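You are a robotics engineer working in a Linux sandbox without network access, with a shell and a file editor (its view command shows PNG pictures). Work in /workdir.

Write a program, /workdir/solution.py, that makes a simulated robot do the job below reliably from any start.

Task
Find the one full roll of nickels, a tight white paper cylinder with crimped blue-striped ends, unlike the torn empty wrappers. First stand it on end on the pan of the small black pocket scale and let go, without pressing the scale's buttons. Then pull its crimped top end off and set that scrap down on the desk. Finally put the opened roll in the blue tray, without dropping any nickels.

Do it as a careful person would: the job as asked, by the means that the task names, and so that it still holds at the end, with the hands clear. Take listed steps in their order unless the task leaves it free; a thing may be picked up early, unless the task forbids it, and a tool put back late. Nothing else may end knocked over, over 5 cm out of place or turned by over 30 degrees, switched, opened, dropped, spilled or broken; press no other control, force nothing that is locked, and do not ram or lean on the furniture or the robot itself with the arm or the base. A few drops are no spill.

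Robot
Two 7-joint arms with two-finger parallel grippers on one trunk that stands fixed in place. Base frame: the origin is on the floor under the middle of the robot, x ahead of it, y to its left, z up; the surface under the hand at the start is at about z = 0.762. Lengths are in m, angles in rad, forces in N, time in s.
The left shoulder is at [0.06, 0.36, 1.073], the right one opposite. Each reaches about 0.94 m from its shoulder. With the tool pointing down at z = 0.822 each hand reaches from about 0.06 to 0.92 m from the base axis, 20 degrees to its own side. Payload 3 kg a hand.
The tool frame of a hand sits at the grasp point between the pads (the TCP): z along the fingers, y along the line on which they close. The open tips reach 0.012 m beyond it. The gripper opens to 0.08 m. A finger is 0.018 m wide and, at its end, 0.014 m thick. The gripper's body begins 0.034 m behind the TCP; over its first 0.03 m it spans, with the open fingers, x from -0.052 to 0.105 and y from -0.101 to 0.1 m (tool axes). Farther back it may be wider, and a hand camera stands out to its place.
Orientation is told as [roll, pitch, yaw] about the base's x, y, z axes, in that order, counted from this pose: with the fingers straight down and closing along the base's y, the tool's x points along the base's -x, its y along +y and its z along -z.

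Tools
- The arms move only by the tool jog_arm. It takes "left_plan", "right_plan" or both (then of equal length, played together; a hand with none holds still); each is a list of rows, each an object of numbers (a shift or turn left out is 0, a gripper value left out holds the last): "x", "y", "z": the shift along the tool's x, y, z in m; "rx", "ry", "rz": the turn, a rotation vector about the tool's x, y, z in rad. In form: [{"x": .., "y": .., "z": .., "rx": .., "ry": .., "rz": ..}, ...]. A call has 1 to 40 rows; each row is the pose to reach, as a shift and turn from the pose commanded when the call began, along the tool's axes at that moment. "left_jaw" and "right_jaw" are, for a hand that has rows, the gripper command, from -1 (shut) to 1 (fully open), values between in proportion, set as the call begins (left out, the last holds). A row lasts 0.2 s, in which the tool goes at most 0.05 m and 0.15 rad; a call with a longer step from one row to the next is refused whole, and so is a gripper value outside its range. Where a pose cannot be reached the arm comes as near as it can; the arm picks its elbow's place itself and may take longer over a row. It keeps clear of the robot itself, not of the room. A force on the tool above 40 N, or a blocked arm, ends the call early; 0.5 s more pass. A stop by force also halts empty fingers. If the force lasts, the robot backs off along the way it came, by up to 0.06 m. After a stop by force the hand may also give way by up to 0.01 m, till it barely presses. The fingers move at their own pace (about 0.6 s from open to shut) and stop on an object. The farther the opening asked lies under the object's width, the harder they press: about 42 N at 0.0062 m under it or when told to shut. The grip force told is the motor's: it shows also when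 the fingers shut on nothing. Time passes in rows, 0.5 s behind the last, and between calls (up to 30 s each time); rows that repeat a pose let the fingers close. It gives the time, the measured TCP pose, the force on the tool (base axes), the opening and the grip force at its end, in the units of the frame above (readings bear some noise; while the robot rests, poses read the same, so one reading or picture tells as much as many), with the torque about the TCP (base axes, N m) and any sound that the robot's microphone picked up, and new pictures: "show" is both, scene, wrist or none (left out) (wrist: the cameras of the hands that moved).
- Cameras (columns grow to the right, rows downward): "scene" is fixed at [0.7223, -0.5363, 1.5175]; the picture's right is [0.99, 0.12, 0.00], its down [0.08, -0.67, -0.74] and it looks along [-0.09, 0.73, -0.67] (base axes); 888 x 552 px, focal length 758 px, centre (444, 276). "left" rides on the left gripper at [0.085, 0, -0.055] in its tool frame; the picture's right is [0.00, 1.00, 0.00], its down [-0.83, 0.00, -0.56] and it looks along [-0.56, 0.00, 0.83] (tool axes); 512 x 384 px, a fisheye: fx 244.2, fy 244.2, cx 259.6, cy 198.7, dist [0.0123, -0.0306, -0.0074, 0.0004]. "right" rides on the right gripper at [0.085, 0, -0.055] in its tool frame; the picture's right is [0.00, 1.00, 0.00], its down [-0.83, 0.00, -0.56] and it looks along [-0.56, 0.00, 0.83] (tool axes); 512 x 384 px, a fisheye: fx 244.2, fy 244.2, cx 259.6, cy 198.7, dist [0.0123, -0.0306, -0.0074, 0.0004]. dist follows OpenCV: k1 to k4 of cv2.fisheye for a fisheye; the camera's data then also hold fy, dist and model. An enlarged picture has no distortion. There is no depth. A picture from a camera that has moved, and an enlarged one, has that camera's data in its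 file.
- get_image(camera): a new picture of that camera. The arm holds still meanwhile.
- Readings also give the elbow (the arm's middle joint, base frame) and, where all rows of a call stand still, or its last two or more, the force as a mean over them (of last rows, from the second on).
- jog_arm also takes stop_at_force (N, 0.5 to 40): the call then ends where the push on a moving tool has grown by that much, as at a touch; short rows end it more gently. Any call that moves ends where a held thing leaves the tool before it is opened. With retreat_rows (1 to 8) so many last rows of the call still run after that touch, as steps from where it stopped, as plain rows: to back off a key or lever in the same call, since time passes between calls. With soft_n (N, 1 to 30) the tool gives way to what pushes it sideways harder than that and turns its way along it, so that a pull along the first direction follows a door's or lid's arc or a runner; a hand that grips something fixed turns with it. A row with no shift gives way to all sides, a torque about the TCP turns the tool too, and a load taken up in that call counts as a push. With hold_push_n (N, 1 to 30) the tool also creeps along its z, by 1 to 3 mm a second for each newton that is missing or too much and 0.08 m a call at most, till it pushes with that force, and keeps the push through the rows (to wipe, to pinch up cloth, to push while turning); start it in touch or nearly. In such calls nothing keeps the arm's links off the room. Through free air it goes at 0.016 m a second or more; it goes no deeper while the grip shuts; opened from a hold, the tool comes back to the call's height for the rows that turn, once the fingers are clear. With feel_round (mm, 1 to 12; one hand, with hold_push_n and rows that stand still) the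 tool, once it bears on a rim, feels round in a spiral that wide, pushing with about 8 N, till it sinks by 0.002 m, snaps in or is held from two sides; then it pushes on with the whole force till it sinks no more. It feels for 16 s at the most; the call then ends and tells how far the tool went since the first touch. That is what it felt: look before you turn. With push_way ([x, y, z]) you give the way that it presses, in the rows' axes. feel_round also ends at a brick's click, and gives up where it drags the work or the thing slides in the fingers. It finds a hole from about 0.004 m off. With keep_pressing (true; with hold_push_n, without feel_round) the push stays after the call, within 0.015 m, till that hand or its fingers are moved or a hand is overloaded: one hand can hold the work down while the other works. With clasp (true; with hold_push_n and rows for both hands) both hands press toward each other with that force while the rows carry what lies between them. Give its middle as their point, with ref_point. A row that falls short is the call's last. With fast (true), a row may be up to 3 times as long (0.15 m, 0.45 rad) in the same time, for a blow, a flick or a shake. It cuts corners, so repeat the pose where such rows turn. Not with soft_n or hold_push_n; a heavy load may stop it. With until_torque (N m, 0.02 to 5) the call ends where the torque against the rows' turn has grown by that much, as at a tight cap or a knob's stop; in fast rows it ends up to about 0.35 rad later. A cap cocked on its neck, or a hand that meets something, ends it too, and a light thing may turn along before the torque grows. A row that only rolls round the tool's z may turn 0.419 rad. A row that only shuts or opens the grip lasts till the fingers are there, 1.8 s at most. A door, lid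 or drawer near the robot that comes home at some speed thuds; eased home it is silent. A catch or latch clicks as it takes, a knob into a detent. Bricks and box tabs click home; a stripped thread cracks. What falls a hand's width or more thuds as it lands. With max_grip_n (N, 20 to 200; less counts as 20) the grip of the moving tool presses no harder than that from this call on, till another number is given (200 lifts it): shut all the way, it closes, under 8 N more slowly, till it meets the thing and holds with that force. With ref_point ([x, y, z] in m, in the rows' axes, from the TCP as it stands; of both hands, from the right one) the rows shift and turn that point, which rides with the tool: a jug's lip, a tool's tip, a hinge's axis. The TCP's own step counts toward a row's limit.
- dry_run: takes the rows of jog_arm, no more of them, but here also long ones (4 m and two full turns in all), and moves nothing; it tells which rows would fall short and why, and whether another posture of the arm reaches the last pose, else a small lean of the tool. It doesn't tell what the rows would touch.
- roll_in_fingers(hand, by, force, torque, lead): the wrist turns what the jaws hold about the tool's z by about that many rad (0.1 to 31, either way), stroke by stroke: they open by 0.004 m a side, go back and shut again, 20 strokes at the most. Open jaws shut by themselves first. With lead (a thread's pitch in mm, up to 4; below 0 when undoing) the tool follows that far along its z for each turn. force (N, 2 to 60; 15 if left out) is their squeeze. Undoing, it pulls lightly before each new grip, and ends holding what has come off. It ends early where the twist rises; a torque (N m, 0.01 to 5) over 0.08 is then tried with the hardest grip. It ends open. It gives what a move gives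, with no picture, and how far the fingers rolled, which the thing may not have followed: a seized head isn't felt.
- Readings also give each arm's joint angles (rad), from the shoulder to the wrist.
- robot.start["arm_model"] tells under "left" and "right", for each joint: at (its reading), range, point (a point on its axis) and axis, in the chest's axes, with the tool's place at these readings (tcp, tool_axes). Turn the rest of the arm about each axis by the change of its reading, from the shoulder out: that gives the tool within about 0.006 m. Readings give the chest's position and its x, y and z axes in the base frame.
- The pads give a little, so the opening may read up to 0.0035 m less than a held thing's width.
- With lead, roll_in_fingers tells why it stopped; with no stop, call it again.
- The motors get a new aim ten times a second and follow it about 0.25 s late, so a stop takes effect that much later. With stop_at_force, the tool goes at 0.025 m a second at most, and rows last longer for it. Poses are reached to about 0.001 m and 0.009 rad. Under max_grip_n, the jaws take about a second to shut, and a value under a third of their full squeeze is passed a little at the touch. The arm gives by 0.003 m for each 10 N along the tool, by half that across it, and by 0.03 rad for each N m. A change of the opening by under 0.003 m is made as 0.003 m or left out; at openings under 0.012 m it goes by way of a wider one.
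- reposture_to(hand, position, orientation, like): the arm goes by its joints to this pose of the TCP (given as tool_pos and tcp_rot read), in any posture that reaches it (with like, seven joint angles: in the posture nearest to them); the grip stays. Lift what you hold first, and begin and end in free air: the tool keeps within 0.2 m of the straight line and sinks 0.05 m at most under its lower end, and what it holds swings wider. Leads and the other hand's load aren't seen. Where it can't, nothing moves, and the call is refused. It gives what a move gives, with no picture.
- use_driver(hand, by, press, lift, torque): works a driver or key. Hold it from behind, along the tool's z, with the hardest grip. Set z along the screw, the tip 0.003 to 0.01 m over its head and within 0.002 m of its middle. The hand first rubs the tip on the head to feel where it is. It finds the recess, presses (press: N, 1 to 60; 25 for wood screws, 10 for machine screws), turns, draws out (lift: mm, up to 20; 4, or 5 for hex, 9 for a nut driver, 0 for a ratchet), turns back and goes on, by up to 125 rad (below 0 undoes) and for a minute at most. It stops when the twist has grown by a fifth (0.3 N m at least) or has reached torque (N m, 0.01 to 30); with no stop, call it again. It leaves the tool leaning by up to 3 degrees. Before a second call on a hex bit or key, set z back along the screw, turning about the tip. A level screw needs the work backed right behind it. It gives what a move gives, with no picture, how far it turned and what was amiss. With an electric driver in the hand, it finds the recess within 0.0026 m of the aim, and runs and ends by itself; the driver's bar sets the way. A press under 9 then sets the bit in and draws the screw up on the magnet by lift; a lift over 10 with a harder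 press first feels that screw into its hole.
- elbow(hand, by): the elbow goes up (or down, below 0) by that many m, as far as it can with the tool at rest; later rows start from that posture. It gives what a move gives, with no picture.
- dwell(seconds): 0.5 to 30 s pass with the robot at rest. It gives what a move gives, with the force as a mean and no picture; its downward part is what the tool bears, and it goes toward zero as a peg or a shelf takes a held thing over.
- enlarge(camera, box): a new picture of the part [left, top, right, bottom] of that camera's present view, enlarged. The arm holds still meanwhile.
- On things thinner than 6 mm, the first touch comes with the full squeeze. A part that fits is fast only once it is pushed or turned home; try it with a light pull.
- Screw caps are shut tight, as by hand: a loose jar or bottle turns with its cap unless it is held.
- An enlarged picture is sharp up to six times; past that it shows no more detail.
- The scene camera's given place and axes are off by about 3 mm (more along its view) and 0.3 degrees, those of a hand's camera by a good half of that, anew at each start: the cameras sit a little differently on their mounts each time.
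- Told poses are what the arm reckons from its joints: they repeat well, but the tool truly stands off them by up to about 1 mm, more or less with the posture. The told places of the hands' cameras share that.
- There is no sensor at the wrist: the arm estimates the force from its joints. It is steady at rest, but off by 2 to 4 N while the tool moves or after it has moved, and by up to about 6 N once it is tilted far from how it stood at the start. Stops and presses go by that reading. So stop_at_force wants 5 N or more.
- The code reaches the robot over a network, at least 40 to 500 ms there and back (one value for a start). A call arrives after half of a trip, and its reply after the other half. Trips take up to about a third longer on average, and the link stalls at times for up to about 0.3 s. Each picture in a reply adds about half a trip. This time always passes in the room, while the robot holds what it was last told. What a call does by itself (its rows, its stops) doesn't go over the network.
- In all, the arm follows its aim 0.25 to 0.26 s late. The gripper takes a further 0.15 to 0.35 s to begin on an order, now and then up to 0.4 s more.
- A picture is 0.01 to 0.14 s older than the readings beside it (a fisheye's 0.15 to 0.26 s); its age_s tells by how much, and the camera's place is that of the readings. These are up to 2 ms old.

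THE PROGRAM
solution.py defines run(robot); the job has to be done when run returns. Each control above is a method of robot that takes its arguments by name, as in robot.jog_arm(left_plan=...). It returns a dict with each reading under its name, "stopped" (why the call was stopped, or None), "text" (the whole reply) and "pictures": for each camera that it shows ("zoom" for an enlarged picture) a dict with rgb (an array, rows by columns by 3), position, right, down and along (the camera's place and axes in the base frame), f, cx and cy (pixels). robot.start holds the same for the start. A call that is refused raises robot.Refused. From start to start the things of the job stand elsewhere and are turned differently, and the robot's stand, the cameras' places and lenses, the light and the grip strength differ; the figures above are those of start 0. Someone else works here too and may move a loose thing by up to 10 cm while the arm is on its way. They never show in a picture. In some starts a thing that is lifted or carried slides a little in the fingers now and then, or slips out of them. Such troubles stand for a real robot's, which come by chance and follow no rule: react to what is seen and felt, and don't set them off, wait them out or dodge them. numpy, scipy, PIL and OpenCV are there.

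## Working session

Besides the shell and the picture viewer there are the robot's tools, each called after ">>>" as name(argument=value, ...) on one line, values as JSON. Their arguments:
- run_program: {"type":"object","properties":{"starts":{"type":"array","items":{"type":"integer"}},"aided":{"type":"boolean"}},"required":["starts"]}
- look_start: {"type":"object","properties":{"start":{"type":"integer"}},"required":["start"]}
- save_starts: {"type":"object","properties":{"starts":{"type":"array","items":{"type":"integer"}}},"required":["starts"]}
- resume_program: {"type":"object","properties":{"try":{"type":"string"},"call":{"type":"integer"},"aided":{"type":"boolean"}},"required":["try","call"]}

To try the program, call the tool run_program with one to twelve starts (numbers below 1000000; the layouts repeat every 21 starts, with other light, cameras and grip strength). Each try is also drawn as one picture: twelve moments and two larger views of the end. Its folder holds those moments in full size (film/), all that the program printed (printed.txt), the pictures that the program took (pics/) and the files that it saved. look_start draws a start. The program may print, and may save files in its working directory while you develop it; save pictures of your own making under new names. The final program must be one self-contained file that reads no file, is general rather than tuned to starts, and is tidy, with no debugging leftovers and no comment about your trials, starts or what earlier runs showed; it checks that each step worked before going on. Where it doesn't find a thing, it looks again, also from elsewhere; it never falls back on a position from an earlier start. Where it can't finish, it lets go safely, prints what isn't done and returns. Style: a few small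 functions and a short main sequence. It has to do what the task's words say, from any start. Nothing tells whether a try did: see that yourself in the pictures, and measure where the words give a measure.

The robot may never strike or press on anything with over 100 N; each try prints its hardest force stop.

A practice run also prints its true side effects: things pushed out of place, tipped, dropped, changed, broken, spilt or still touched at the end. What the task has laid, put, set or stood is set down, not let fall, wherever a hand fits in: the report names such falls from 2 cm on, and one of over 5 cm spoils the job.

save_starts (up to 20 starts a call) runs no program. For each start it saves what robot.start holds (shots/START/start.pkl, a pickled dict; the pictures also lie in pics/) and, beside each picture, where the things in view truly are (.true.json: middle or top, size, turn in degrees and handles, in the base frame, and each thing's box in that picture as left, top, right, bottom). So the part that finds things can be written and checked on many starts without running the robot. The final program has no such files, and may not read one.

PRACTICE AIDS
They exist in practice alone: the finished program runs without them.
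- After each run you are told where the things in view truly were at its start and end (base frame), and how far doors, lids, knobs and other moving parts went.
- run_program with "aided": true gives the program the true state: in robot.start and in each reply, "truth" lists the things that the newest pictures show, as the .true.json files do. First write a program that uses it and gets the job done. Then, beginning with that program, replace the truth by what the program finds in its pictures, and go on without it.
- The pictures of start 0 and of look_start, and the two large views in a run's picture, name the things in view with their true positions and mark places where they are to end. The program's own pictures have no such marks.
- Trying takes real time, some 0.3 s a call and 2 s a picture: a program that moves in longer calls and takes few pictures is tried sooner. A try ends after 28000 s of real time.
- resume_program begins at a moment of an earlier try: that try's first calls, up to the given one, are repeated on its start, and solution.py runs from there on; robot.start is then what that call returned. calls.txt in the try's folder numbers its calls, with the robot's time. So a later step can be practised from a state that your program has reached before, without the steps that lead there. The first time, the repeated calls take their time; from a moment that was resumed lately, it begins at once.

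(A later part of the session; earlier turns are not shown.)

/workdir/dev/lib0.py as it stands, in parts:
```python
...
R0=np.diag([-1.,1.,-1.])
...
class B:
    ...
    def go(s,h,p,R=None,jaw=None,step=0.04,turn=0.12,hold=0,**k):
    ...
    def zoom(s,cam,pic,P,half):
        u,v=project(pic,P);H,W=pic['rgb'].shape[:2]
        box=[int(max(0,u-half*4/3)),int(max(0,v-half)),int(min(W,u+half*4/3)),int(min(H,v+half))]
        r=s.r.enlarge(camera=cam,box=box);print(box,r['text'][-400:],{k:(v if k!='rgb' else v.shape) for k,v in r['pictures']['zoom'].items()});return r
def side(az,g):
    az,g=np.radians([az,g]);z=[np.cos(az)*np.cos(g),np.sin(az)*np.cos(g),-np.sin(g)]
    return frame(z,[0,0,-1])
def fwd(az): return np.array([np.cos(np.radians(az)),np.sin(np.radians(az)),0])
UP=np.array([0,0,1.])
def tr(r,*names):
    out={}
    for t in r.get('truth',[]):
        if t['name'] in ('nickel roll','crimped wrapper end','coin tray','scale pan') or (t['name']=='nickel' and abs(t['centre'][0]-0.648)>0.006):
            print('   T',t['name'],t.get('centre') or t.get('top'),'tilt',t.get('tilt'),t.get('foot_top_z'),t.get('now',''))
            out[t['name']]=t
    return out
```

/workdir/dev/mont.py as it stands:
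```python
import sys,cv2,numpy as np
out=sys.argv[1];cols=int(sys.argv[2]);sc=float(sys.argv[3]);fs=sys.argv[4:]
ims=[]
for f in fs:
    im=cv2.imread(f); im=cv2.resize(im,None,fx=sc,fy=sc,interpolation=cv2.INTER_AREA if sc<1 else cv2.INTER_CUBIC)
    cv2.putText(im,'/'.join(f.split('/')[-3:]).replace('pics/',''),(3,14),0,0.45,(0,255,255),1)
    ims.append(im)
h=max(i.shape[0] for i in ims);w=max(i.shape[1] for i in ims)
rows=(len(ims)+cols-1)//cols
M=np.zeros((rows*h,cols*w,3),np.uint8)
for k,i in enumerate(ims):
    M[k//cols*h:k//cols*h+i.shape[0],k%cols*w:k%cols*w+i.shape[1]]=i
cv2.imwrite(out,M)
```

View /workdir/dev/m.png

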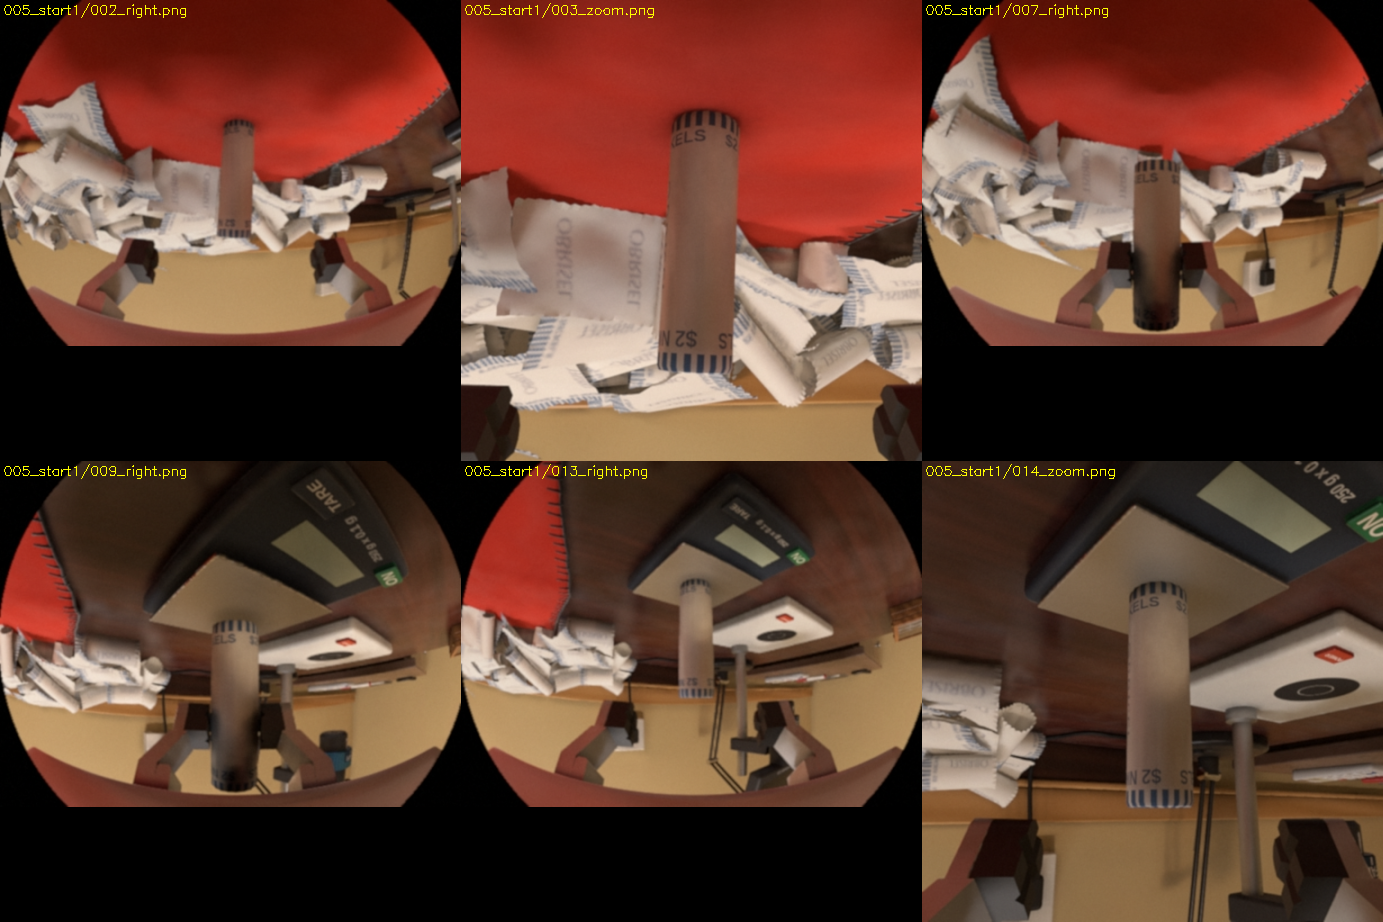

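```bash
cd /workdir; cat dev/lib0.py > solution.py; cat >> solution.py <<'E'
def run(robot):
    b=B(robot);T=tr(robot.start)
    foot=np.array([0.748,0.119,0.778])
    az=37;R=side(az,43);g=foot+0.044*UP-0.005*fwd(az)
    b.go('right',g-0.05*R[:,2],R,jaw=0.5)
    b.go('right',g,R,step=0.015)
    r=b.go('right',g,R,jaw=-1,hold=5,show='wrist');tr(r)
    r=b.go('right',g+0.04*UP,R,step=0.015,hold=2)
    M=np.array([0.55,0.0,0.84])  # foot at meeting
    az=90;R=side(az,43);g=M+0.044*UP-0.005*fwd(az)
    r=b.go('right',g,R,step=0.02,turn=0.08,hold=2,show='both');tr(r)
    L=side(-90,43);top=M+0.0795*UP;gl=top+0.002*UP+0.004*fwd(az)
    r=b.go('left',gl+0.06*fwd(az)+0.03*UP,L,jaw=0.2,show='both');tr(r)
    b.zoom('left',r['pictures']['left'],M+0.04*UP,90)
    r=b.go('left',gl+0.03*fwd(az),L,step=0.015,show='wrist');tr(r)
    r=b.go('left',gl,L,step=0.005,stop_at_force=8,show='both');tr(r)
    r=b.go('left',gl,L,jaw=-1,hold=5,show='both');tr(r);print(r['text'])
    b.zoom('scene',r['pictures']['scene'],top,60)
    for k in range(1,9):
        r=b.go('left',gl+0.003*k*UP,L,step=0.001,show='wrist');tr(r);print(r['right_wrist_force'],[l for l in r['text'].split('\n') if ':' not in l[:22] or 'sound' in l])
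    r=b.go('left',gl+0.024*UP+0.04*fwd(az),L,step=0.01,show='both');tr(r)
    b.zoom('left',r['pictures']['left'],top,90)
    b.zoom('scene',r['pictures']['scene'],top,60)
E
```

```text
(no output)
```

>>> resume_program(try="runs/005_start1", call=13, aided=true)

```text
start 1: the program ran to its end; ended at 67 s after 22 calls; force stops 0; side effects: roll is still touched; roll/cap is still touched; picture: runs/006_start1/film.png
truly, at the start (base frame, m): nickel roll middle [0.873, -0.107, 0.803], turned -90.0 degrees; scale pan top [0.75, 0.12, 0.78], turned -90.0 degrees; coin tray middle [0.541, -0.167, 0.776], turned 3.0 degrees; nickel middle [0.648, -0.301, 0.763], turned -90.0 degrees; nickel middle [0.65, -0.36, 0.763], turned -80.0 degrees; nickel middle [0.65, -0.237, 0.763], turned -10.0 degrees; nickel middle [0.65, -0.427, 0.763], turned -100.0 degrees; nickel middle [0.649, -0.213, 0.763], turned -5.0 degrees; nickel middle [0.649, -0.45, 0.763], turned -75.0 degrees; small loupe lens middle [0.713, -0.378, 0.771], turned to -0.0 degrees (shut 0.0, open -170.0); folding loupe middle [0.72, -0.369, 0.771], turned -90.0 degrees; nickel middle [0.648, -0.186, 0.763], turned -12.0 degrees; nickel middle [0.649, -0.473, 0.763], turned -85.0 degrees; large loupe lens middle [0.734, -0.337, 0.771], turned to -145.0 degrees (shut 0.0, open -170.0); nickel middle [0.646, -0.16, 0.763], turned -20.0 degrees; scale power button middle [0.678, 0.148, 0.775], slid to -0.0 (shut 0.0, open 0.002)
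truly, at the end (base frame, m): nickel roll middle [0.55, 0.0, 0.88], turned -15.0 degrees; scale pan top [0.75, 0.12, 0.78], turned -90.0 degrees; coin tray middle [0.541, -0.167, 0.776], turned 3.0 degrees; crimped wrapper end middle [0.55, 0.04, 0.937], turned -15.0 degrees; scale tare button middle [0.678, 0.092, 0.775], slid to -0.0 (shut 0.0, open 0.002); nickel middle [0.644, -0.136, 0.763], turned -15.0 degrees; nickel middle [0.646, -0.16, 0.763], turned -20.0 degrees; scale power button middle [0.678, 0.148, 0.775], slid to -0.0 (shut 0.0, open 0.002); nickel middle [0.648, -0.186, 0.763], turned -12.0 degrees; pocket scale middle [0.73, 0.12, 0.767], turned -90.0 degrees; scale pan middle [0.75, 0.12, 0.779], slid to 0.0 (shut 0.0, open 0.003); nickel middle [0.649, -0.213, 0.763], turned -5.0 degrees; nickel middle [0.65, -0.237, 0.763], turned -10.0 degrees; microscope power button middle [0.742, 0.235, 0.777], slid to -0.0 (shut 0.0, open 0.002); nickel middle [0.648, -0.301, 0.763], turned -90.0 degrees; focus ring middle [0.788, 0.29, 0.896], turned to 0.0 degrees (shut 0.0, open 180.0)
truly, parts that move: small loupe lens turns from 0 (shut) to -170 (open) degrees: -0 at the start, -0 to -0 on the way, -0 at the end; large loupe lens turns from 0 (shut) to -170 (open) degrees: -145 at the start, -145 to -145 on the way, -145 at the end; scale power button slides from 0 (shut) to 2 (open) mm: -0 at the start, -0 to -0 on the way, -0 at the end; scale pan slides from 0 (shut) to 3 (open) mm: 0 at the start, 0 to 3 on the way, 0 at the end; scale tare button slides from 0 (shut) to 2 (open) mm: -0 at the start, -0 to -0 on the way, -0 at the end; microscope power button slides from 0 (shut) to 2 (open) mm: -0 at the start, -0 to -0 on the way, -0 at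 the end; focus ring turns from 0 (shut) to 180 (open) degrees: 0 at the start, 0 to 0 on the way, 0 at the end
 None 
   T coin tray [0.541, -0.167, 0.776] tilt 0 [0.763, 0.79] 
   T crimped wrapper end [0.551, 0.0, 0.931] tilt 0 [0.924, 0.938] 
   T scale pan [0.75, 0.12, 0.779] tilt None None 0.0
[1.1, -0.9, -0.8] ["left joints allow a turn about the tool's z of: [1.396, -4.189]"]
left go [0.55   0.004  0.9425] err [ 0.0007 -0.0002 -0.0003] [-0.0019  0.0003  0.0001] None F [-0.3, 0.5, -3.9] gap 0.0225 38.4 q [0.494, 0.274, 0.024, 2.162, 1.311, 0.71, -2.11]
   T nickel roll [0.55, 0.0, 0.88] tilt 0 [0.841, 0.92] 
   T scale pan [0.75, 0.12, 0.78] tilt None None 
   T coin tray [0.541, -0.167, 0.776] tilt 0 [0.763, 0.79] 
   T crimped wrapper end [0.551, 0.0, 0.934] tilt 0 [0.927, 0.941] 
   T scale pan [0.75, 0.12, 0.779] tilt None None 0.0
[1.0, -0.8, -0.8] ["left joints allow a turn about the tool's z of: [1.571, -4.189]"]
left go [0.55   0.004  0.9455] err [ 0.0006  0.0001 -0.0006] [-0.0033  0.0013 -0.0012] None F [-0.5, 0.7, -5.2] gap 0.0225 38.2 q [0.494, 0.269, 0.023, 2.162, 1.304, 0.712, -2.101]
   T nickel roll [0.55, 0.0, 0.881] tilt 0 [0.841, 0.92] 
   T scale pan [0.75, 0.12, 0.78] tilt None None 
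   T coin tray [0.541, -0.167, 0.776] tilt 0 [0.763, 0.79] 
   T crimped wrapper end [0.551, 0.0, 0.937] tilt 0 [0.929, 0.944] 
   T scale pan [0.75, 0.12, 0.779] tilt None None 0.0
[1.0, -1.1, 0.6] ["left joints allow a turn about the tool's z of: [1.571, -4.189]"]
left go [0.55   0.044  0.9455] err [-0.0006  0.0001 -0.0003] [-0.0033  0.0003 -0.0012] None F [-0.4, -0.4, -3.3] gap 0.0225 38.1 q [0.449, 0.222, -0.003, 2.224, 1.285, 0.759, -2.145]
   T nickel roll [0.55, 0.0, 0.88] tilt 0 [0.841, 0.92] 
   T scale pan [0.75, 0.12, 0.78] tilt None None 
   T coin tray [0.541, -0.167, 0.776] tilt 0 [0.763, 0.79] 
   T crimped wrapper end [0.55, 0.04, 0.937] tilt 0 [0.93, 0.944] 
   T scale pan [0.75, 0.12, 0.779] tilt None None 0.0
[139, 145, 379, 325] 1.75 times; it has an f, cx and cy of its own {'position': array([0.5505, 0.1423, 0.9201]), 'right': array([1.    , 0.0012, 0.0006]), 'down': array([-0.0004, -0.1538,  0.9881]), 'along': array([ 0.0012, -0.9881, -0.1538]), 'f': 427.9, 'cx': 257.3, 'cy': 173.0, 'age_s': 0.191, 'rgb': (512, 512, 3)}
[432, 211, 592, 331] 4.60 times; it has an f, cx and cy of its own {'position': array([1.0414, 0.2965, 1.4786]), 'right': array([-0.6415,  0.7671,  0.    ]), 'down': array([ 0.5426,  0.4537, -0.7069]), 'along': array([-0.5423, -0.4535, -0.7073]), 'f': 2863.0, 'cx': 131.2, 'cy': 299.0, 'age_s': 0.079, 'rgb': (552, 888, 3)}
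```

```bash
cd /workdir; grep -E "^(right|left) go|T nickel|T crimp|^\[.*left j" runs/006_start1/printed.txt | cut -c1-230 | sed 's/err.*None F/F/; s/"left joints.*"//' | head -52; R=runs/006_start1/pics; ls $R/*.png | xargs -n1 basename | tr '\n' ' '
```

```text
   T nickel roll [0.748, 0.119, 0.818] tilt 0 [0.778, 0.857] 
   T crimped wrapper end [0.748, 0.119, 0.851] tilt 0 [0.844, 0.858] 
right go [0.7148 0.094  0.8561] F [-0.2, -0.8, 1.4] gap 0.0603 0.2 q [0.546, 0.911, 0.016, 1.618, -0.297, -0.213, 0.22]
right go [0.744 0.116 0.822] F [-0.4, -0.5, 1.3] gap 0.0603 0.1 q [0.532, 1.091, 0.051, 1.368, -0.291, -0.136, 0.195]
right go [0.744 0.116 0.822] F [-0.3, -0.4, 1.2] gap 0.0234 38.1 q [0.534, 1.091, 0.049, 1.368, -0.291, -0.138, 0.195]
   T nickel roll [0.748, 0.119, 0.818] tilt 0 [0.778, 0.857] 
   T crimped wrapper end [0.748, 0.119, 0.851] tilt 0 [0.844, 0.858] 
right go [0.744 0.116 0.862] F [0.4, 0.6, -1.3] gap 0.0234 38.1 q [0.518, 0.998, 0.068, 1.428, -0.295, -0.103, 0.192]
right go [ 0.55  -0.005  0.884] F [0.8, -1.7, -0.8] gap 0.0234 38.4 q [-0.747, 1.192, 1.187, 2.199, -0.859, 0.286, -0.735]
   T nickel roll [0.55, 0.0, 0.88] tilt 0 [0.84, 0.92] 
   T crimped wrapper end [0.549, 0.0, 0.914] tilt 0 [0.907, 0.921] 
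left go [0.55   0.064  0.9515] F [0.5, 0.3, -3.3] gap 0.048 0.0 q [0.44, 0.192, -0.038, 2.246, 1.262, 0.791, -2.154]
   T nickel roll [0.549, 0.0, 0.88] tilt 0 [0.84, 0.92] 
   T crimped wrapper end [0.549, 0.0, 0.914] tilt 0 [0.907, 0.921] 
left go [0.55   0.034  0.9215] F [-0.9, 0.1, -2.5] gap 0.048 0.0 q [0.464, 0.284, 0.0, 2.199, 1.335, 0.737, -2.192]
   T nickel roll [0.549, 0.0, 0.88] tilt 0 [0.84, 0.92] 
   T crimped wrapper end [0.549, 0.0, 0.914] tilt 0 [0.907, 0.921] 
left go [0.55   0.004  0.9215] F [-0.2, 0.0, -3.4] gap 0.048 0.1 q [0.494, 0.314, 0.028, 2.155, 1.349, 0.698, -2.161]
   T nickel roll [0.55, 0.0, 0.88] tilt 0 [0.84, 0.92] 
   T crimped wrapper end [0.55, 0.0, 0.914] tilt 0 [0.907, 0.921] 
left go [0.55   0.004  0.9215] F [-2.5, 0.1, -3.3] gap 0.0225 38.3 q [0.494, 0.314, 0.028, 2.157, 1.347, 0.7, -2.159]
   T nickel roll [0.55, 0.0, 0.88] tilt 0 [0.84, 0.92] 
   T crimped wrapper end [0.55, 0.0, 0.914] tilt 0 [0.907, 0.921] 
left go [0.55   0.004  0.9245] F [-1.9, 1.2, -7.4] gap 0.0225 37.9 q [0.494, 0.311, 0.028, 2.155, 1.344, 0.698, -2.154]
   T nickel roll [0.55, 0.0, 0.881] tilt 0 [0.842, 0.921] 
   T crimped wrapper end [0.55, 0.0, 0.915] tilt 0 [0.908, 0.922] 
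[2.0, -2.3, 3.0] []
left go [0.55   0.004  0.9275] F [-0.9, 0.9, -12.8] gap 0.0225 38.0 q [0.496, 0.307, 0.028, 2.157, 1.34, 0.698, -2.149]
   T nickel roll [0.55, 0.0, 0.883] tilt 0 [0.843, 0.923] 
   T crimped wrapper end [0.55, 0.0, 0.917] tilt 0 [0.91, 0.924] 
[0.9, -2.4, 7.9] []
left go [0.55   0.004  0.9305] F [-1.2, 1.8, -12.4] gap 0.0225 38.4 q [0.496, 0.3, 0.026, 2.157, 1.335, 0.7, -2.14]
   T nickel roll [0.55, 0.0, 0.883] tilt 0 [0.843, 0.923] 
   T crimped wrapper end [0.55, -0.001, 0.92] tilt 0 [0.913, 0.927] 
[1.3, -3.0, 7.9] []
left go [0.55   0.004  0.9335] F [-1.6, 1.4, -4.1] gap 0.0225 37.7 q [0.494, 0.29, 0.024, 2.159, 1.325, 0.705, -2.129]
   T nickel roll [0.55, 0.0, 0.88] tilt 0 [0.84, 0.92] 
   T crimped wrapper end [0.551, 0.0, 0.926] tilt 0 [0.919, 0.933] 
[1.8, -1.2, -0.8] []
left go [0.55   0.004  0.9365] F [-0.2, 0.9, -3.8] gap 0.0225 37.7 q [0.494, 0.284, 0.024, 2.161, 1.321, 0.707, -2.124]
   T nickel roll [0.55, 0.0, 0.88] tilt 0 [0.84, 0.92] 
   T crimped wrapper end [0.551, 0.0, 0.928] tilt 0 [0.921, 0.935] 
[1.0, -0.8, -0.7] []
left go [0.55   0.004  0.9395] F [-0.4, 0.8, -4.2] gap 0.0225 38.0 q [0.494, 0.279, 0.024, 2.161, 1.316, 0.709, -2.117]
   T nickel roll [0.55, 0.0, 0.88] tilt 0 [0.841, 0.92] 
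   T crimped wrapper end [0.551, 0.0, 0.931] tilt 0 [0.924, 0.938] 
[1.1, -0.9, -0.8] []
left go [0.55   0.004  0.9425] F [-0.3, 0.5, -3.9] gap 0.0225 38.4 q [0.494, 0.274, 0.024, 2.162, 1.311, 0.71, -2.11]
   T nickel roll [0.55, 0.0, 0.88] tilt 0 [0.841, 0.92] 
   T crimped wrapper end [0.551, 0.0, 0.934] tilt 0 [0.927, 0.941] 
[1.0, -0.8, -0.8] []
left go [0.55   0.004  0.9455] F [-0.5, 0.7, -5.2] gap 0.0225 38.2 q [0.494, 0.269, 0.023, 2.162, 1.304, 0.712, -2.101]
018_zoom.png 021_right.png 024_right.png 024_scene.png 025_left.png 025_scene.png 026_zoom.png 027_left.png 028_left.png 028_scene.png 029_left.png 029_scene.png 030_zoom.png 031_left.png 032_left.png 033_left.png 035_left.png 036_left.png 037_left.png 039_left.png 040_left.png 041_left.png 041_scene.png 042_zoom.png 043_zoom.png 
```

```bash
cd /workdir; R=runs/006_start1/pics; python3 dev/mont.py dev/m.png 3 0.75 $R/026_zoom.png $R/029_left.png $R/030_zoom.png $R/042_zoom.png $R/041_scene.png $R/043_zoom.png; tail -12 runs/006_start1/calls.txt
```

```text
24 50.1 s enlarge
25 51.9 s jog_arm
26 53.6 s jog_arm
27 55.4 s jog_arm
28 57.2 s jog_arm
29 59.0 s jog_arm
30 60.7 s jog_arm
31 62.5 s jog_arm
32 64.3 s jog_arm
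33 66.0 s jog_arm
34 66.7 s enlarge
35 67.2 s enlarge
```

View /workdir/dev/m.png

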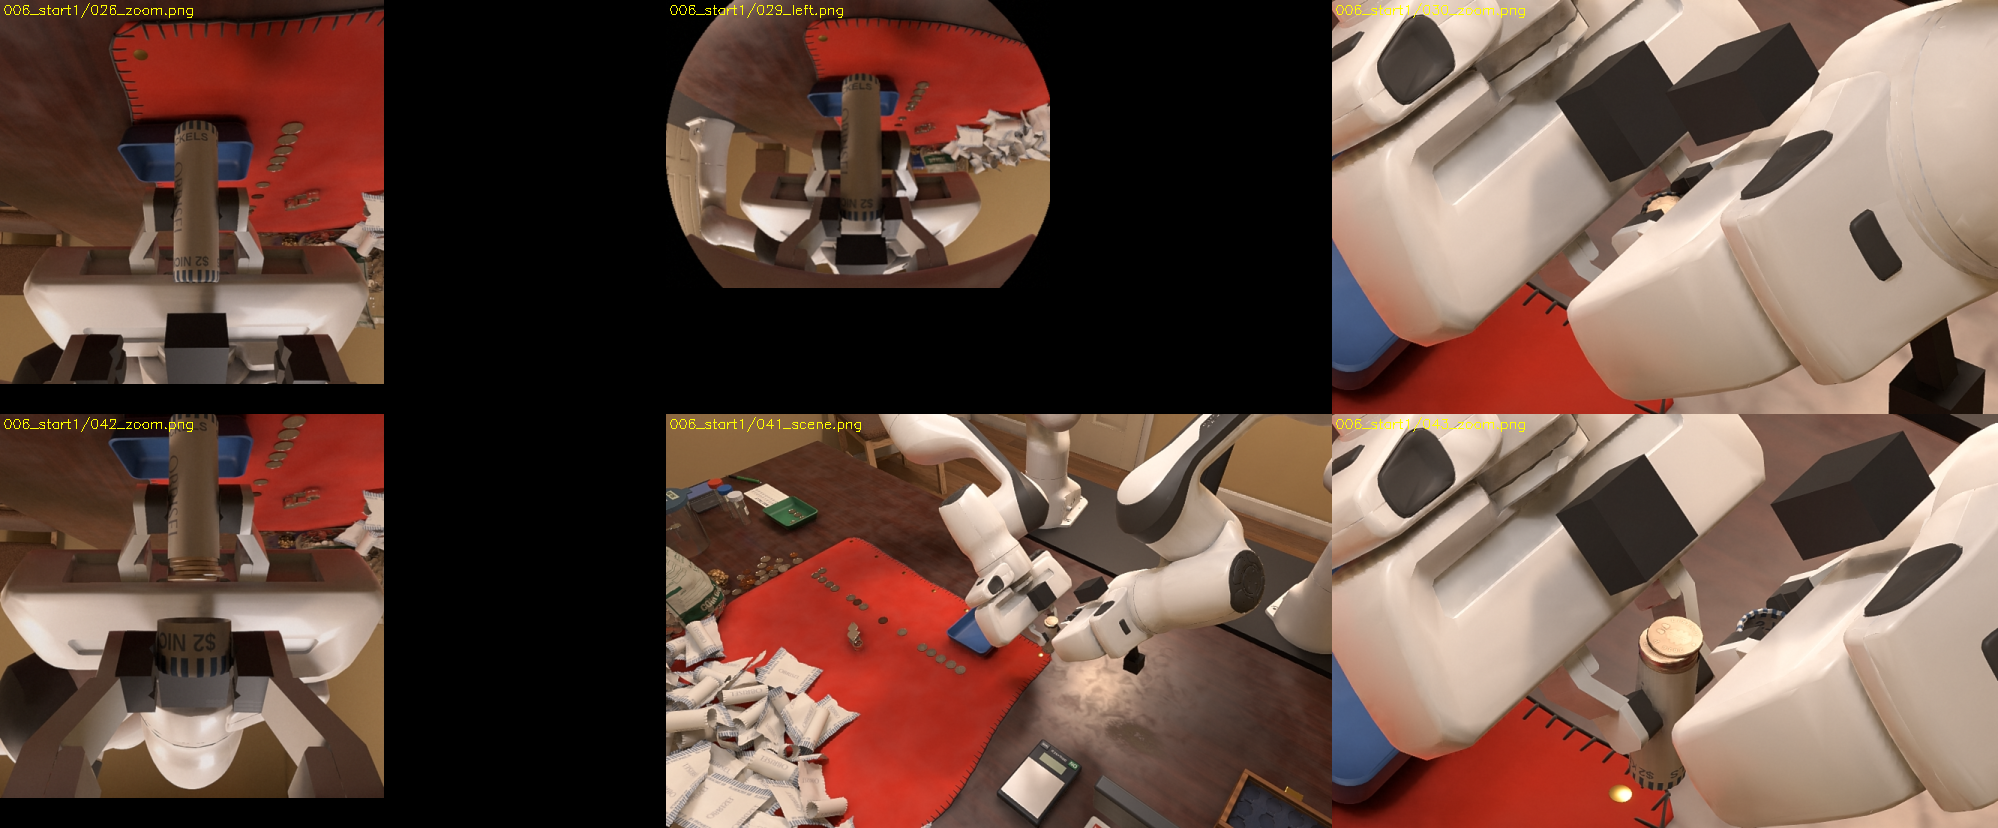

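```bash
cd /workdir; cat dev/lib0.py > solution.py; cat >> solution.py <<'E'
def run(robot):
    b=B(robot);T=tr(robot.start)
    print([ (t['name'],t.get('centre')) for t in robot.start['truth']])
    r=robot.get_image(camera='left')
    b.zoom('left',r['pictures']['left'],[0.55,0,0.91],40)
    L=side(-90,60);s=np.array([0.50,0.16,0.762])
    r=b.go('left',s+0.10*UP,L,step=0.025)
    r=b.go('left',s+0.028*UP,L,step=0.02,show='wrist');tr(r)
    r=b.go('left',s+0.014*UP,L,step=0.001,stop_at_force=5,show='wrist');tr(r)
    p=b.cmd['left'][0]
    r=b.go('left',p,L,jaw=0.2,hold=5,show='wrist');tr(r)
    r=b.go('left',p-0.06*L[:,2],L,step=0.015,show='wrist');tr(r)
    b.zoom('left',r['pictures']['left'],s,60)
    r=b.go('left',[0.45,0.3,1.0],R0)
    az=90;R=side(az,43);g=np.array([0.541,-0.167,0.766])+0.044*UP-0.005*fwd(az)
    r=b.go('right',g+0.06*UP,R,step=0.02,show='both');tr(r)
    r=b.go('right',g+0.006*UP,R,step=0.01,show='wrist');tr(r)
    r=b.go('right',g-0.007*UP,R,step=0.001,stop_at_force=5,show='both');tr(r)
    p=b.cmd['right'][0]
    r=b.go('right',p,R,jaw=0.2,hold=5,show='wrist');tr(r)
    r=b.go('right',p-0.08*R[:,2],R,step=0.015,show='both');tr(r)
    b.zoom('right',r['pictures']['right'],g,70)
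    b.zoom('scene',r['pictures']['scene'],g,50)
    print([ (t['name'],t.get('centre')) for t in r['truth']])
E
```

```text
(no output)
```

>>> resume_program(try="runs/006_start1", call=33, aided=true)

```text
start 1: the program ran to its end; ended at 97 s after 16 calls; force stops 0; side effects: none; picture: runs/007_start1/film.png
truly, at the start (base frame, m): nickel roll middle [0.873, -0.107, 0.803], turned -90.0 degrees; scale pan top [0.75, 0.12, 0.78], turned -90.0 degrees; coin tray middle [0.541, -0.167, 0.776], turned 3.0 degrees; nickel middle [0.648, -0.301, 0.763], turned -90.0 degrees; nickel middle [0.65, -0.36, 0.763], turned -80.0 degrees; nickel middle [0.65, -0.237, 0.763], turned -10.0 degrees; nickel middle [0.65, -0.427, 0.763], turned -100.0 degrees; nickel middle [0.649, -0.213, 0.763], turned -5.0 degrees; nickel middle [0.649, -0.45, 0.763], turned -75.0 degrees; small loupe lens middle [0.713, -0.378, 0.771], turned to -0.0 degrees (shut 0.0, open -170.0); folding loupe middle [0.72, -0.369, 0.771], turned -90.0 degrees; nickel middle [0.648, -0.186, 0.763], turned -12.0 degrees; nickel middle [0.649, -0.473, 0.763], turned -85.0 degrees; large loupe lens middle [0.734, -0.337, 0.771], turned to -145.0 degrees (shut 0.0, open -170.0); nickel middle [0.646, -0.16, 0.763], turned -20.0 degrees; scale power button middle [0.678, 0.148, 0.775], slid to -0.0 (shut 0.0, open 0.002)
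truly, at the end (base frame, m): nickel roll middle [0.541, -0.167, 0.807], turned -15.0 degrees; scale pan top [0.75, 0.12, 0.78], turned -90.0 degrees; coin tray middle [0.541, -0.167, 0.776], turned 3.0 degrees; nickel middle [0.649, -0.213, 0.763], turned -5.0 degrees; nickel middle [0.65, -0.237, 0.763], turned -10.0 degrees; nickel middle [0.648, -0.186, 0.763], turned -12.0 degrees; nickel middle [0.646, -0.16, 0.763], turned -20.0 degrees; nickel middle [0.648, -0.301, 0.763], turned -90.0 degrees; nickel middle [0.644, -0.136, 0.763], turned -15.0 degrees; nickel middle [0.65, -0.36, 0.763], turned -80.0 degrees; large loupe lens middle [0.734, -0.337, 0.771], turned to -145.0 degrees (shut 0.0, open -170.0); folding loupe middle [0.72, -0.369, 0.771], turned -90.0 degrees; nickel middle [0.65, -0.427, 0.763], turned -100.0 degrees; nickel middle [0.649, -0.45, 0.763], turned -75.0 degrees; crimped wrapper end middle [0.501, 0.162, 0.767], turned -15.0 degrees; coin case lid middle [0.569, 0.435, 0.785], turned to -0.0 degrees (shut 0.0, open 105.0)
truly, parts that move: small loupe lens turns from 0 (shut) to -170 (open) degrees: -0 at the start, -0 to -0 on the way, -0 at the end; large loupe lens turns from 0 (shut) to -170 (open) degrees: -145 at the start, -145 to -145 on the way, -145 at the end; scale power button slides from 0 (shut) to 2 (open) mm: -0 at the start, -0 to -0 on the way, -0 at the end; scale pan slides from 0 (shut) to 3 (open) mm: 2 at the start, 0 to 2 on the way, 0 at the end; scale tare button slides from 0 (shut) to 2 (open) mm: -0 at the start, -0 to -0 on the way, -0 at the end; microscope power button slides from 0 (shut) to 2 (open) mm: -0 at the start, -0 to -0 on the way, -0 at the end; focus ring turns from 0 (shut) to 180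 (open) degrees: 0 at the start, 0 to 0 on the way, 0 at the end; coin case lid turns from 0 (shut) to 105 (open) degrees: -0 at the start, -0 to -0 on the way, -0 at the end
as asked; the commanded pose now lies on the row's line, as far along as the tool got F [0.3, -1.6, 1.0] gap 0.0231 37.6 q [-1.168, 1.325, 1.114, 2.337, -0.885, 0.421, -1.075]
   T nickel roll [0.541, -0.168, 0.807] tilt 0 [0.767, 0.846] 
   T scale pan [0.75, 0.12, 0.78] tilt None None 
   T coin tray [0.541, -0.167, 0.776] tilt 0 [0.763, 0.79] 
   T crimped wrapper end [0.501, 0.162, 0.767] tilt 0 [0.76, 0.774] 
right go [ 0.5406 -0.1724  0.8109] err [0. 0. 0.] [ 0.0033 -0.0017  0.0012] None F [0.4, -1.7, 1.0] gap 0.0483 0.0 q [-1.168, 1.325, 1.114, 2.337, -0.885, 0.421, -1.075]
   T nickel roll [0.541, -0.167, 0.807] tilt 0 [0.767, 0.846] 
   T scale pan [0.75, 0.12, 0.78] tilt None None 
   T coin tray [0.541, -0.167, 0.776] tilt 0 [0.763, 0.79] 
   T crimped wrapper end [0.501, 0.162, 0.767] tilt 0 [0.76, 0.774] 
right go [ 0.5406 -0.2309  0.8655] err [0.0003 0.0003 0.0001] [-0.0041  0.0013 -0.0001] None F [-0.5, -1.3, 0.4] gap 0.0483 0.1 q [-1.384, 1.293, 1.267, 2.395, -0.782, 0.604, -1.155]
   T nickel roll [0.541, -0.167, 0.807] tilt 0 [0.767, 0.846] 
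   T scale pan [0.75, 0.12, 0.78] tilt None None 
   T coin tray [0.541, -0.167, 0.776] tilt 0 [0.763, 0.79] 
   T crimped wrapper end [0.501, 0.162, 0.767] tilt 0 [0.76, 0.774] 
[165, 118, 352, 258] 2.50 times; it has an f, cx and cy of its own {'position': array([ 0.5412, -0.328 ,  0.8409]), 'right': array([-1.    , -0.0012,  0.0029]), 'down': array([0.0027, 0.153 , 0.9883]), 'along': array([-0.0016,  0.9883, -0.153 ]), 'f': 611.4, 'cx': 259.1, 'cy': 286.8, 'age_s': 0.208, 'rgb': (512, 512, 3)}
[352, 218, 485, 318] 5.52 times; it has an f, cx and cy of its own {'position': array([1.0414, 0.2965, 1.4786]), 'right': array([-0.6415,  0.7671,  0.    ]), 'down': array([ 0.5426,  0.4537, -0.7069]), 'along': array([-0.5423, -0.4535, -0.7073]), 'f': 3435.5, 'cx': 584.8, 'cy': 320.2, 'age_s': 0.067, 'rgb': (552, 888, 3)}
[('nickel roll', [0.541, -0.167, 0.807]), ('scale pan', None), ('coin tray', [0.541, -0.167, 0.776]), ('nickel', [0.649, -0.213, 0.763]), ('nickel', [0.65, -0.237, 0.763]), ('nickel', [0.648, -0.186, 0.763]), ('nickel', [0.646, -0.16, 0.763]), ('nickel', [0.648, -0.301, 0.763]), ('nickel', [0.644, -0.136, 0.763]), ('nickel', [0.65, -0.36, 0.763]), ('large loupe lens', [0.734, -0.337, 0.771]), ('folding loupe', [0.72, -0.369, 0.771]), ('nickel', [0.65, -0.427, 0.763]), ('nickel', [0.649, -0.45, 0.763]), ('crimped wrapper end', [0.501, 0.162, 0.767]), ('coin case lid', [0.569, 0.435, 0.785])]
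```

```bash
cd /workdir; grep -E "^(right|left) go|T nickel|T crimp" runs/007_start1/printed.txt | cut -c1-330 | sed 's/err.*None F/F/; s/err.*stopped.*got/STOP/; s/ q .*//' | head -24; R=runs/007_start1/pics; ls $R/*.png | xargs -n1 basename | tr '\n' ' '; python3 dev/mont.py dev/m.png 4 0.8 $R/*zoom.png
```

```text
   T nickel roll [0.55, 0.0, 0.88] tilt 0 [0.841, 0.92] 
   T crimped wrapper end [0.55, 0.04, 0.937] tilt 0 [0.93, 0.944] 
left go [0.5   0.16  0.862] F [1.4, -0.4, -2.3] gap 0.0225 37.9
left go [0.5  0.16 0.79] F [-0.1, 0.1, -2.3] gap 0.0225 37.9
   T nickel roll [0.55, 0.0, 0.88] tilt 0 [0.841, 0.92] 
   T crimped wrapper end [0.502, 0.159, 0.781] tilt 17 [0.77, 0.792] 
left go [0.5   0.16  0.776] STOP F [0.0, -0.4, -2.5] gap 0.0225 38.3
   T nickel roll [0.55, 0.0, 0.88] tilt 0 [0.841, 0.92] 
   T crimped wrapper end [0.501, 0.159, 0.77] tilt 17 [0.759, 0.781] 
left go [0.5011 0.1601 0.7794] F [-0.3, -0.4, -2.5] gap 0.0486 0.0
   T nickel roll [0.55, 0.0, 0.88] tilt 0 [0.84, 0.92] 
   T crimped wrapper end [0.501, 0.162, 0.767] tilt 0 [0.76, 0.774] 
left go [0.5011 0.1901 0.8314] F [-0.4, -1.4, -3.7] gap 0.0486 0.1
   T nickel roll [0.55, 0.0, 0.88] tilt 0 [0.84, 0.92] 
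   T crimped wrapper end [0.501, 0.162, 0.767] tilt 0 [0.76, 0.774] 
left go [0.45 0.3  1.  ] F [-0.6, -0.8, -2.1] gap 0.0486 0.0
right go [ 0.541 -0.172  0.87 ] F [-0.4, -1.2, -1.1] gap 0.0231 38.4
   T nickel roll [0.541, -0.167, 0.866] tilt 0 [0.826, 0.906] 
   T crimped wrapper end [0.501, 0.162, 0.767] tilt 0 [0.76, 0.774] 
right go [ 0.541 -0.172  0.816] F [0.6, -1.1, -1.0] gap 0.0231 38.3
   T nickel roll [0.54, -0.167, 0.812] tilt 0 [0.772, 0.851] 
   T crimped wrapper end [0.501, 0.162, 0.767] tilt 0 [0.76, 0.774] 
right go [ 0.541 -0.172  0.803] STOP F [0.3, -1.6, 1.0] gap 0.0231 37.6
   T nickel roll [0.541, -0.168, 0.807] tilt 0 [0.767, 0.846] 
046_left.png 046_scene.png 047_left.png 048_zoom.png 050_left.png 052_left.png 053_left.png 055_left.png 056_zoom.png 059_right.png 059_scene.png 060_right.png 061_right.png 061_scene.png 062_right.png 063_right.png 063_scene.png 064_zoom.png 065_zoom.png 
```

View /workdir/dev/m.png

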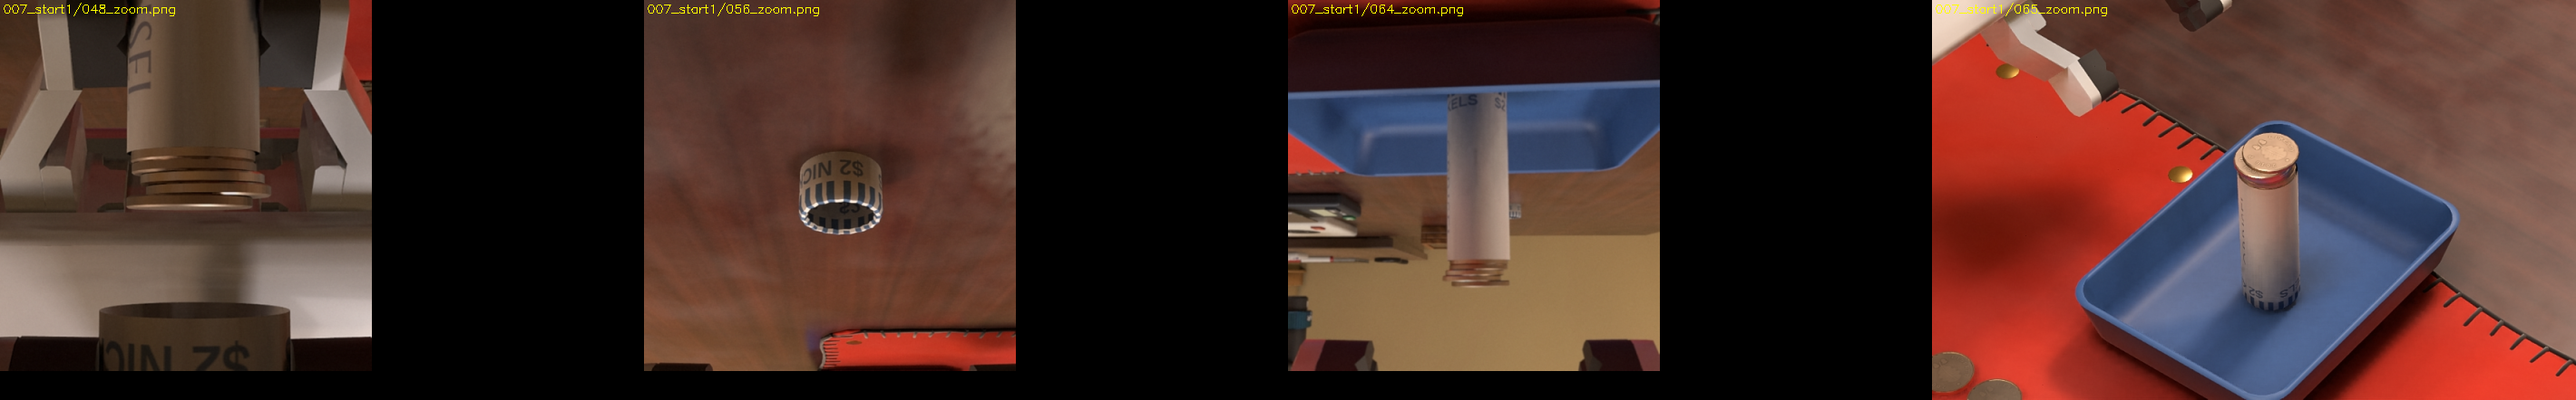

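```bash
cd /workdir; python3 - <<'E'
import cv2,numpy as np
R='runs/006_start1/pics/'
ims=[cv2.resize(cv2.imread(R+'%03d_left.png'%k)[190:320,205:315],None,fx=2.6,fy=2.6,interpolation=cv2.INTER_CUBIC) for k in (32,33,35,36,37,39,40,41)]
R='runs/007_start1/pics/'
b=[cv2.resize(cv2.imread(R+'%03d_right.png'%k)[254:384,205:315],None,fx=2.6,fy=2.6,interpolation=cv2.INTER_CUBIC) for k in (59,60,61,62)]
M=np.vstack([np.hstack(ims[:6]),np.hstack(ims[6:]+b)])
cv2.imwrite('dev/m.png',(255*(M/255.)**0.6).astype(np.uint8))
E
```

```text
(no output)
```

View /workdir/dev/m.png

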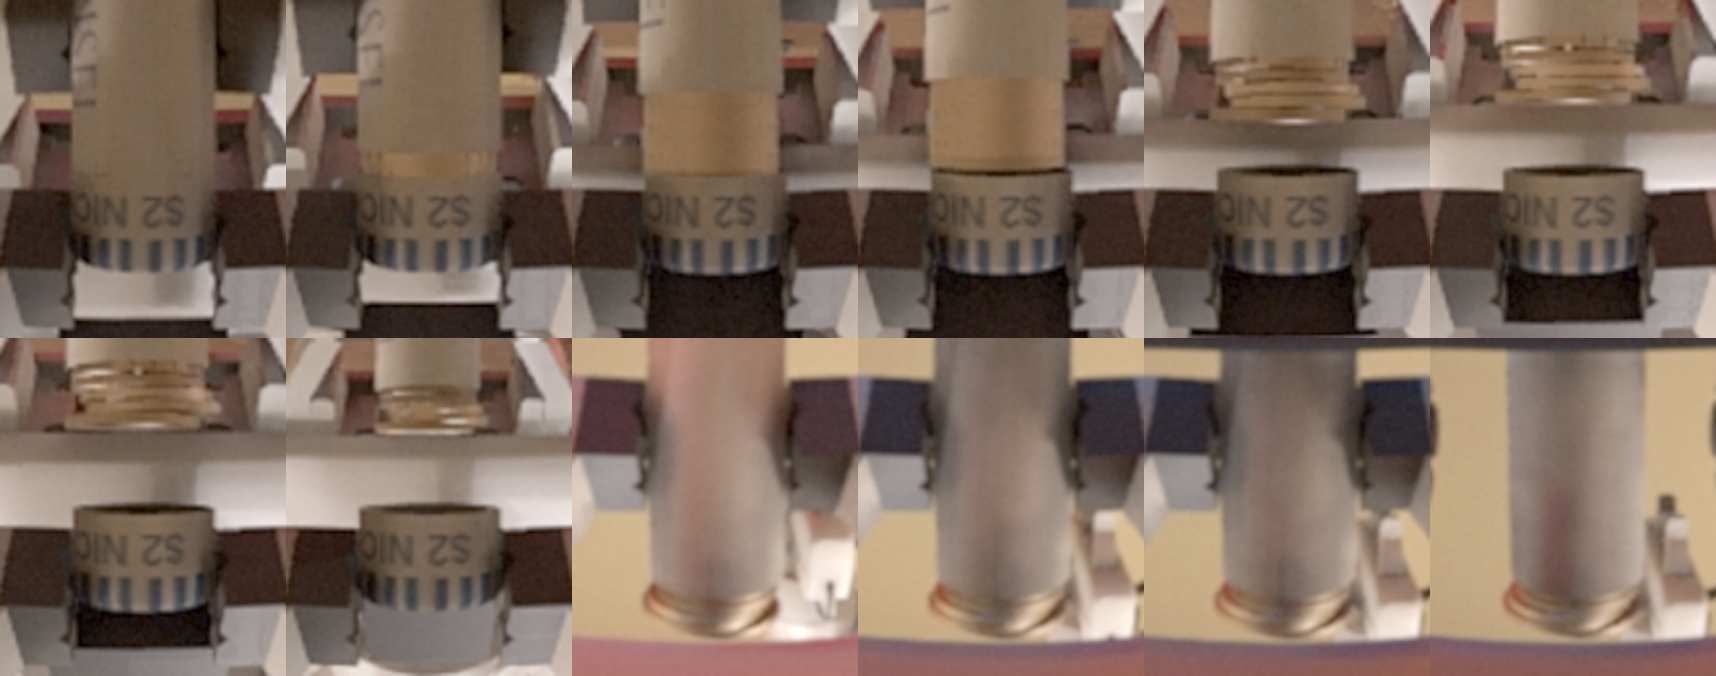

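```bash
cd /workdir; cat dev/lib0.py > solution.py; cat >> solution.py <<'E'
def run(robot):
    b=B(robot)
    r=b.go('left',[0.45,0.3,1.0],R0,step=0.03)
    az=90;g=np.array([0.541,-0.167,0.87])
    for t in (0,10,20,30,45,70,100):
        R=side(az,43+t)
        r=b.go('right',g,R,step=0.02,turn=0.06,hold=3,show='wrist')
        print(t,[(x['name'],x.get('centre'),x.get('tilt')) for x in r['truth'] if 'nickel' in x['name'] and abs(x['centre'][0]-0.648)>0.006],[l for l in r['text'].split('\n') if 'sound' in l or 'heard' in l])
E
```

```text
(no output)
```

>>> resume_program(try="runs/006_start1", call=33, aided=true)

```text
start 1: the program crashed; ended at 83 s after 7 calls; force stops 0; side effects: roll is still touched; roll/cap is still touched; picture: runs/008_start1/film.png
truly, at the start (base frame, m): nickel roll middle [0.873, -0.107, 0.803], turned -90.0 degrees; scale pan top [0.75, 0.12, 0.78], turned -90.0 degrees; coin tray middle [0.541, -0.167, 0.776], turned 3.0 degrees; nickel middle [0.648, -0.301, 0.763], turned -90.0 degrees; nickel middle [0.65, -0.36, 0.763], turned -80.0 degrees; nickel middle [0.65, -0.237, 0.763], turned -10.0 degrees; nickel middle [0.65, -0.427, 0.763], turned -100.0 degrees; nickel middle [0.649, -0.213, 0.763], turned -5.0 degrees; nickel middle [0.649, -0.45, 0.763], turned -75.0 degrees; small loupe lens middle [0.713, -0.378, 0.771], turned to -0.0 degrees (shut 0.0, open -170.0); folding loupe middle [0.72, -0.369, 0.771], turned -90.0 degrees; nickel middle [0.648, -0.186, 0.763], turned -12.0 degrees; nickel middle [0.649, -0.473, 0.763], turned -85.0 degrees; large loupe lens middle [0.734, -0.337, 0.771], turned to -145.0 degrees (shut 0.0, open -170.0); nickel middle [0.646, -0.16, 0.763],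 turned -20.0 degrees; scale power button middle [0.678, 0.148, 0.775], slid to -0.0 (shut 0.0, open 0.002)
truly, at the end (base frame, m): nickel roll middle [0.541, -0.166, 0.864], turned -11.0 degrees; scale pan top [0.75, 0.12, 0.78], turned -90.0 degrees; coin tray middle [0.541, -0.167, 0.776], turned 3.0 degrees; crimped wrapper end middle [0.448, 0.3, 0.992], turned 79.0 degrees; nickel middle [0.646, -0.16, 0.763], turned -20.0 degrees; nickel middle [0.644, -0.136, 0.763], turned -15.0 degrees; nickel middle [0.648, -0.186, 0.763], turned -12.0 degrees; nickel middle [0.649, -0.213, 0.763], turned -5.0 degrees; nickel middle [0.65, -0.237, 0.763], turned -10.0 degrees; nickel middle [0.648, -0.301, 0.763], turned -90.0 degrees; nickel middle [0.65, -0.36, 0.763], turned -80.0 degrees; large loupe lens middle [0.734, -0.337, 0.771], turned to -145.0 degrees (shut 0.0, open -170.0); coin case lid middle [0.569, 0.435, 0.785], turned to -0.0 degrees (shut 0.0, open 105.0); folding loupe middle [0.72, -0.369, 0.771], turned -90.0 degrees; small loupe lens middle [0.713, -0.378, 0.771], turned to -0.0 degrees (shut 0.0, open -170.0); coin case middle [0.57, 0.435, 0.77], turned -90.0 degrees
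truly, parts that move: small loupe lens turns from 0 (shut) to -170 (open) degrees: -0 at the start, -0 to -0 on the way, -0 at the end; large loupe lens turns from 0 (shut) to -170 (open) degrees: -145 at the start, -145 to -145 on the way, -145 at the end; scale power button slides from 0 (shut) to 2 (open) mm: -0 at the start, -0 to -0 on the way, -0 at the end; scale tare button slides from 0 (shut) to 2 (open) mm: -0 at the start, -0 to -0 on the way, -0 at the end; scale pan slides from 0 (shut) to 3 (open) mm: 0 at the start, 0 to 0 on the way, 0 at the end; microscope power button slides from 0 (shut) to 2 (open) mm: -0 at the start, -0 to -0 on the way, -0 at the end; focus ring turns from 0 (shut) to 180 (open) degrees: 0 at the start, 0 to 0 on the way, 0 at the end; coin case lid turns from 0 (shut) to 105 (open) degrees: -0 at the start, -0 to -0 on the way, -0 at the end
left go [0.45 0.3  1.  ] err [0.0015 0.0005 0.0002] [-0.002 -0.002 -0.   ] None F [-0.6, 0.2, -1.1] gap 0.0225 37.9 q [0.014, -0.368, 0.14, 2.655, 0.065, 0.852, 0.101]
right go [ 0.541 -0.167  0.87 ] err [0.     0.0001 0.0003] [ 0.0013 -0.0017  0.0012] None F [-0.2, -0.5, -0.5] gap 0.0231 37.8 q [-1.229, 1.276, 1.25, 2.384, -0.836, 0.49, -1.016]
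0 [('nickel roll', [0.541, -0.162, 0.866], 0)] []
right go [ 0.541 -0.167  0.87 ] err [0.0001 0.0001 0.0006] [-0.0007  0.0038 -0.001 ] None F [0.3, 0.4, -1.3] gap 0.0231 38.0 q [-1.161, 1.108, 1.258, 2.377, -0.867, 0.515, -0.895]
10 [('nickel roll', [0.541, -0.163, 0.866], 10)] []
right go [ 0.541 -0.167  0.87 ] err [ 0.0007 -0.0002  0.0011] [0.0038 0.0032 0.0016] None F [1.2, 0.2, -2.4] gap 0.0231 37.8 q [-1.094, 0.974, 1.264, 2.36, -0.908, 0.571, -0.773]
20 [('nickel roll', [0.542, -0.164, 0.865], 20)] []
right go [ 0.541 -0.167  0.87 ] err [ 0.0001 -0.0006  0.0006] [-0.0036  0.0077 -0.0021] None F [-0.1, 0.5, -1.7] gap 0.0231 38.4 q [-1.012, 0.85, 1.258, 2.332, -0.915, 0.66, -0.689]
30 [('nickel roll', [0.541, -0.165, 0.864], 30)] ['heard: thud, thud']
right go [ 0.541 -0.167  0.87 ] err [0.0002 0.     0.0007] [ 0.002   0.0049 -0.0002] None F [0.2, 1.8, -2.0] gap 0.0231 37.7 q [-0.857, 0.703, 1.215, 2.276, -0.93, 0.817, -0.574]
45 [('nickel roll', [0.541, -0.166, 0.864], 45)] []
Traceback (most recent call last):
  File "solution.py", line 61, in run
    r=b.go('right',g,R,step=0.02,turn=0.06,hold=3,show='wrist')
  File "solution.py", line 33, in go
    s.last=s.r.jog_arm(**{h+'_plan':rs},**k)
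           ~~~~~~~~~~~^^^^^^^^^^^^^^^^^^^^^^
Refused: the rows must be a list of 1 to 40 entries
```

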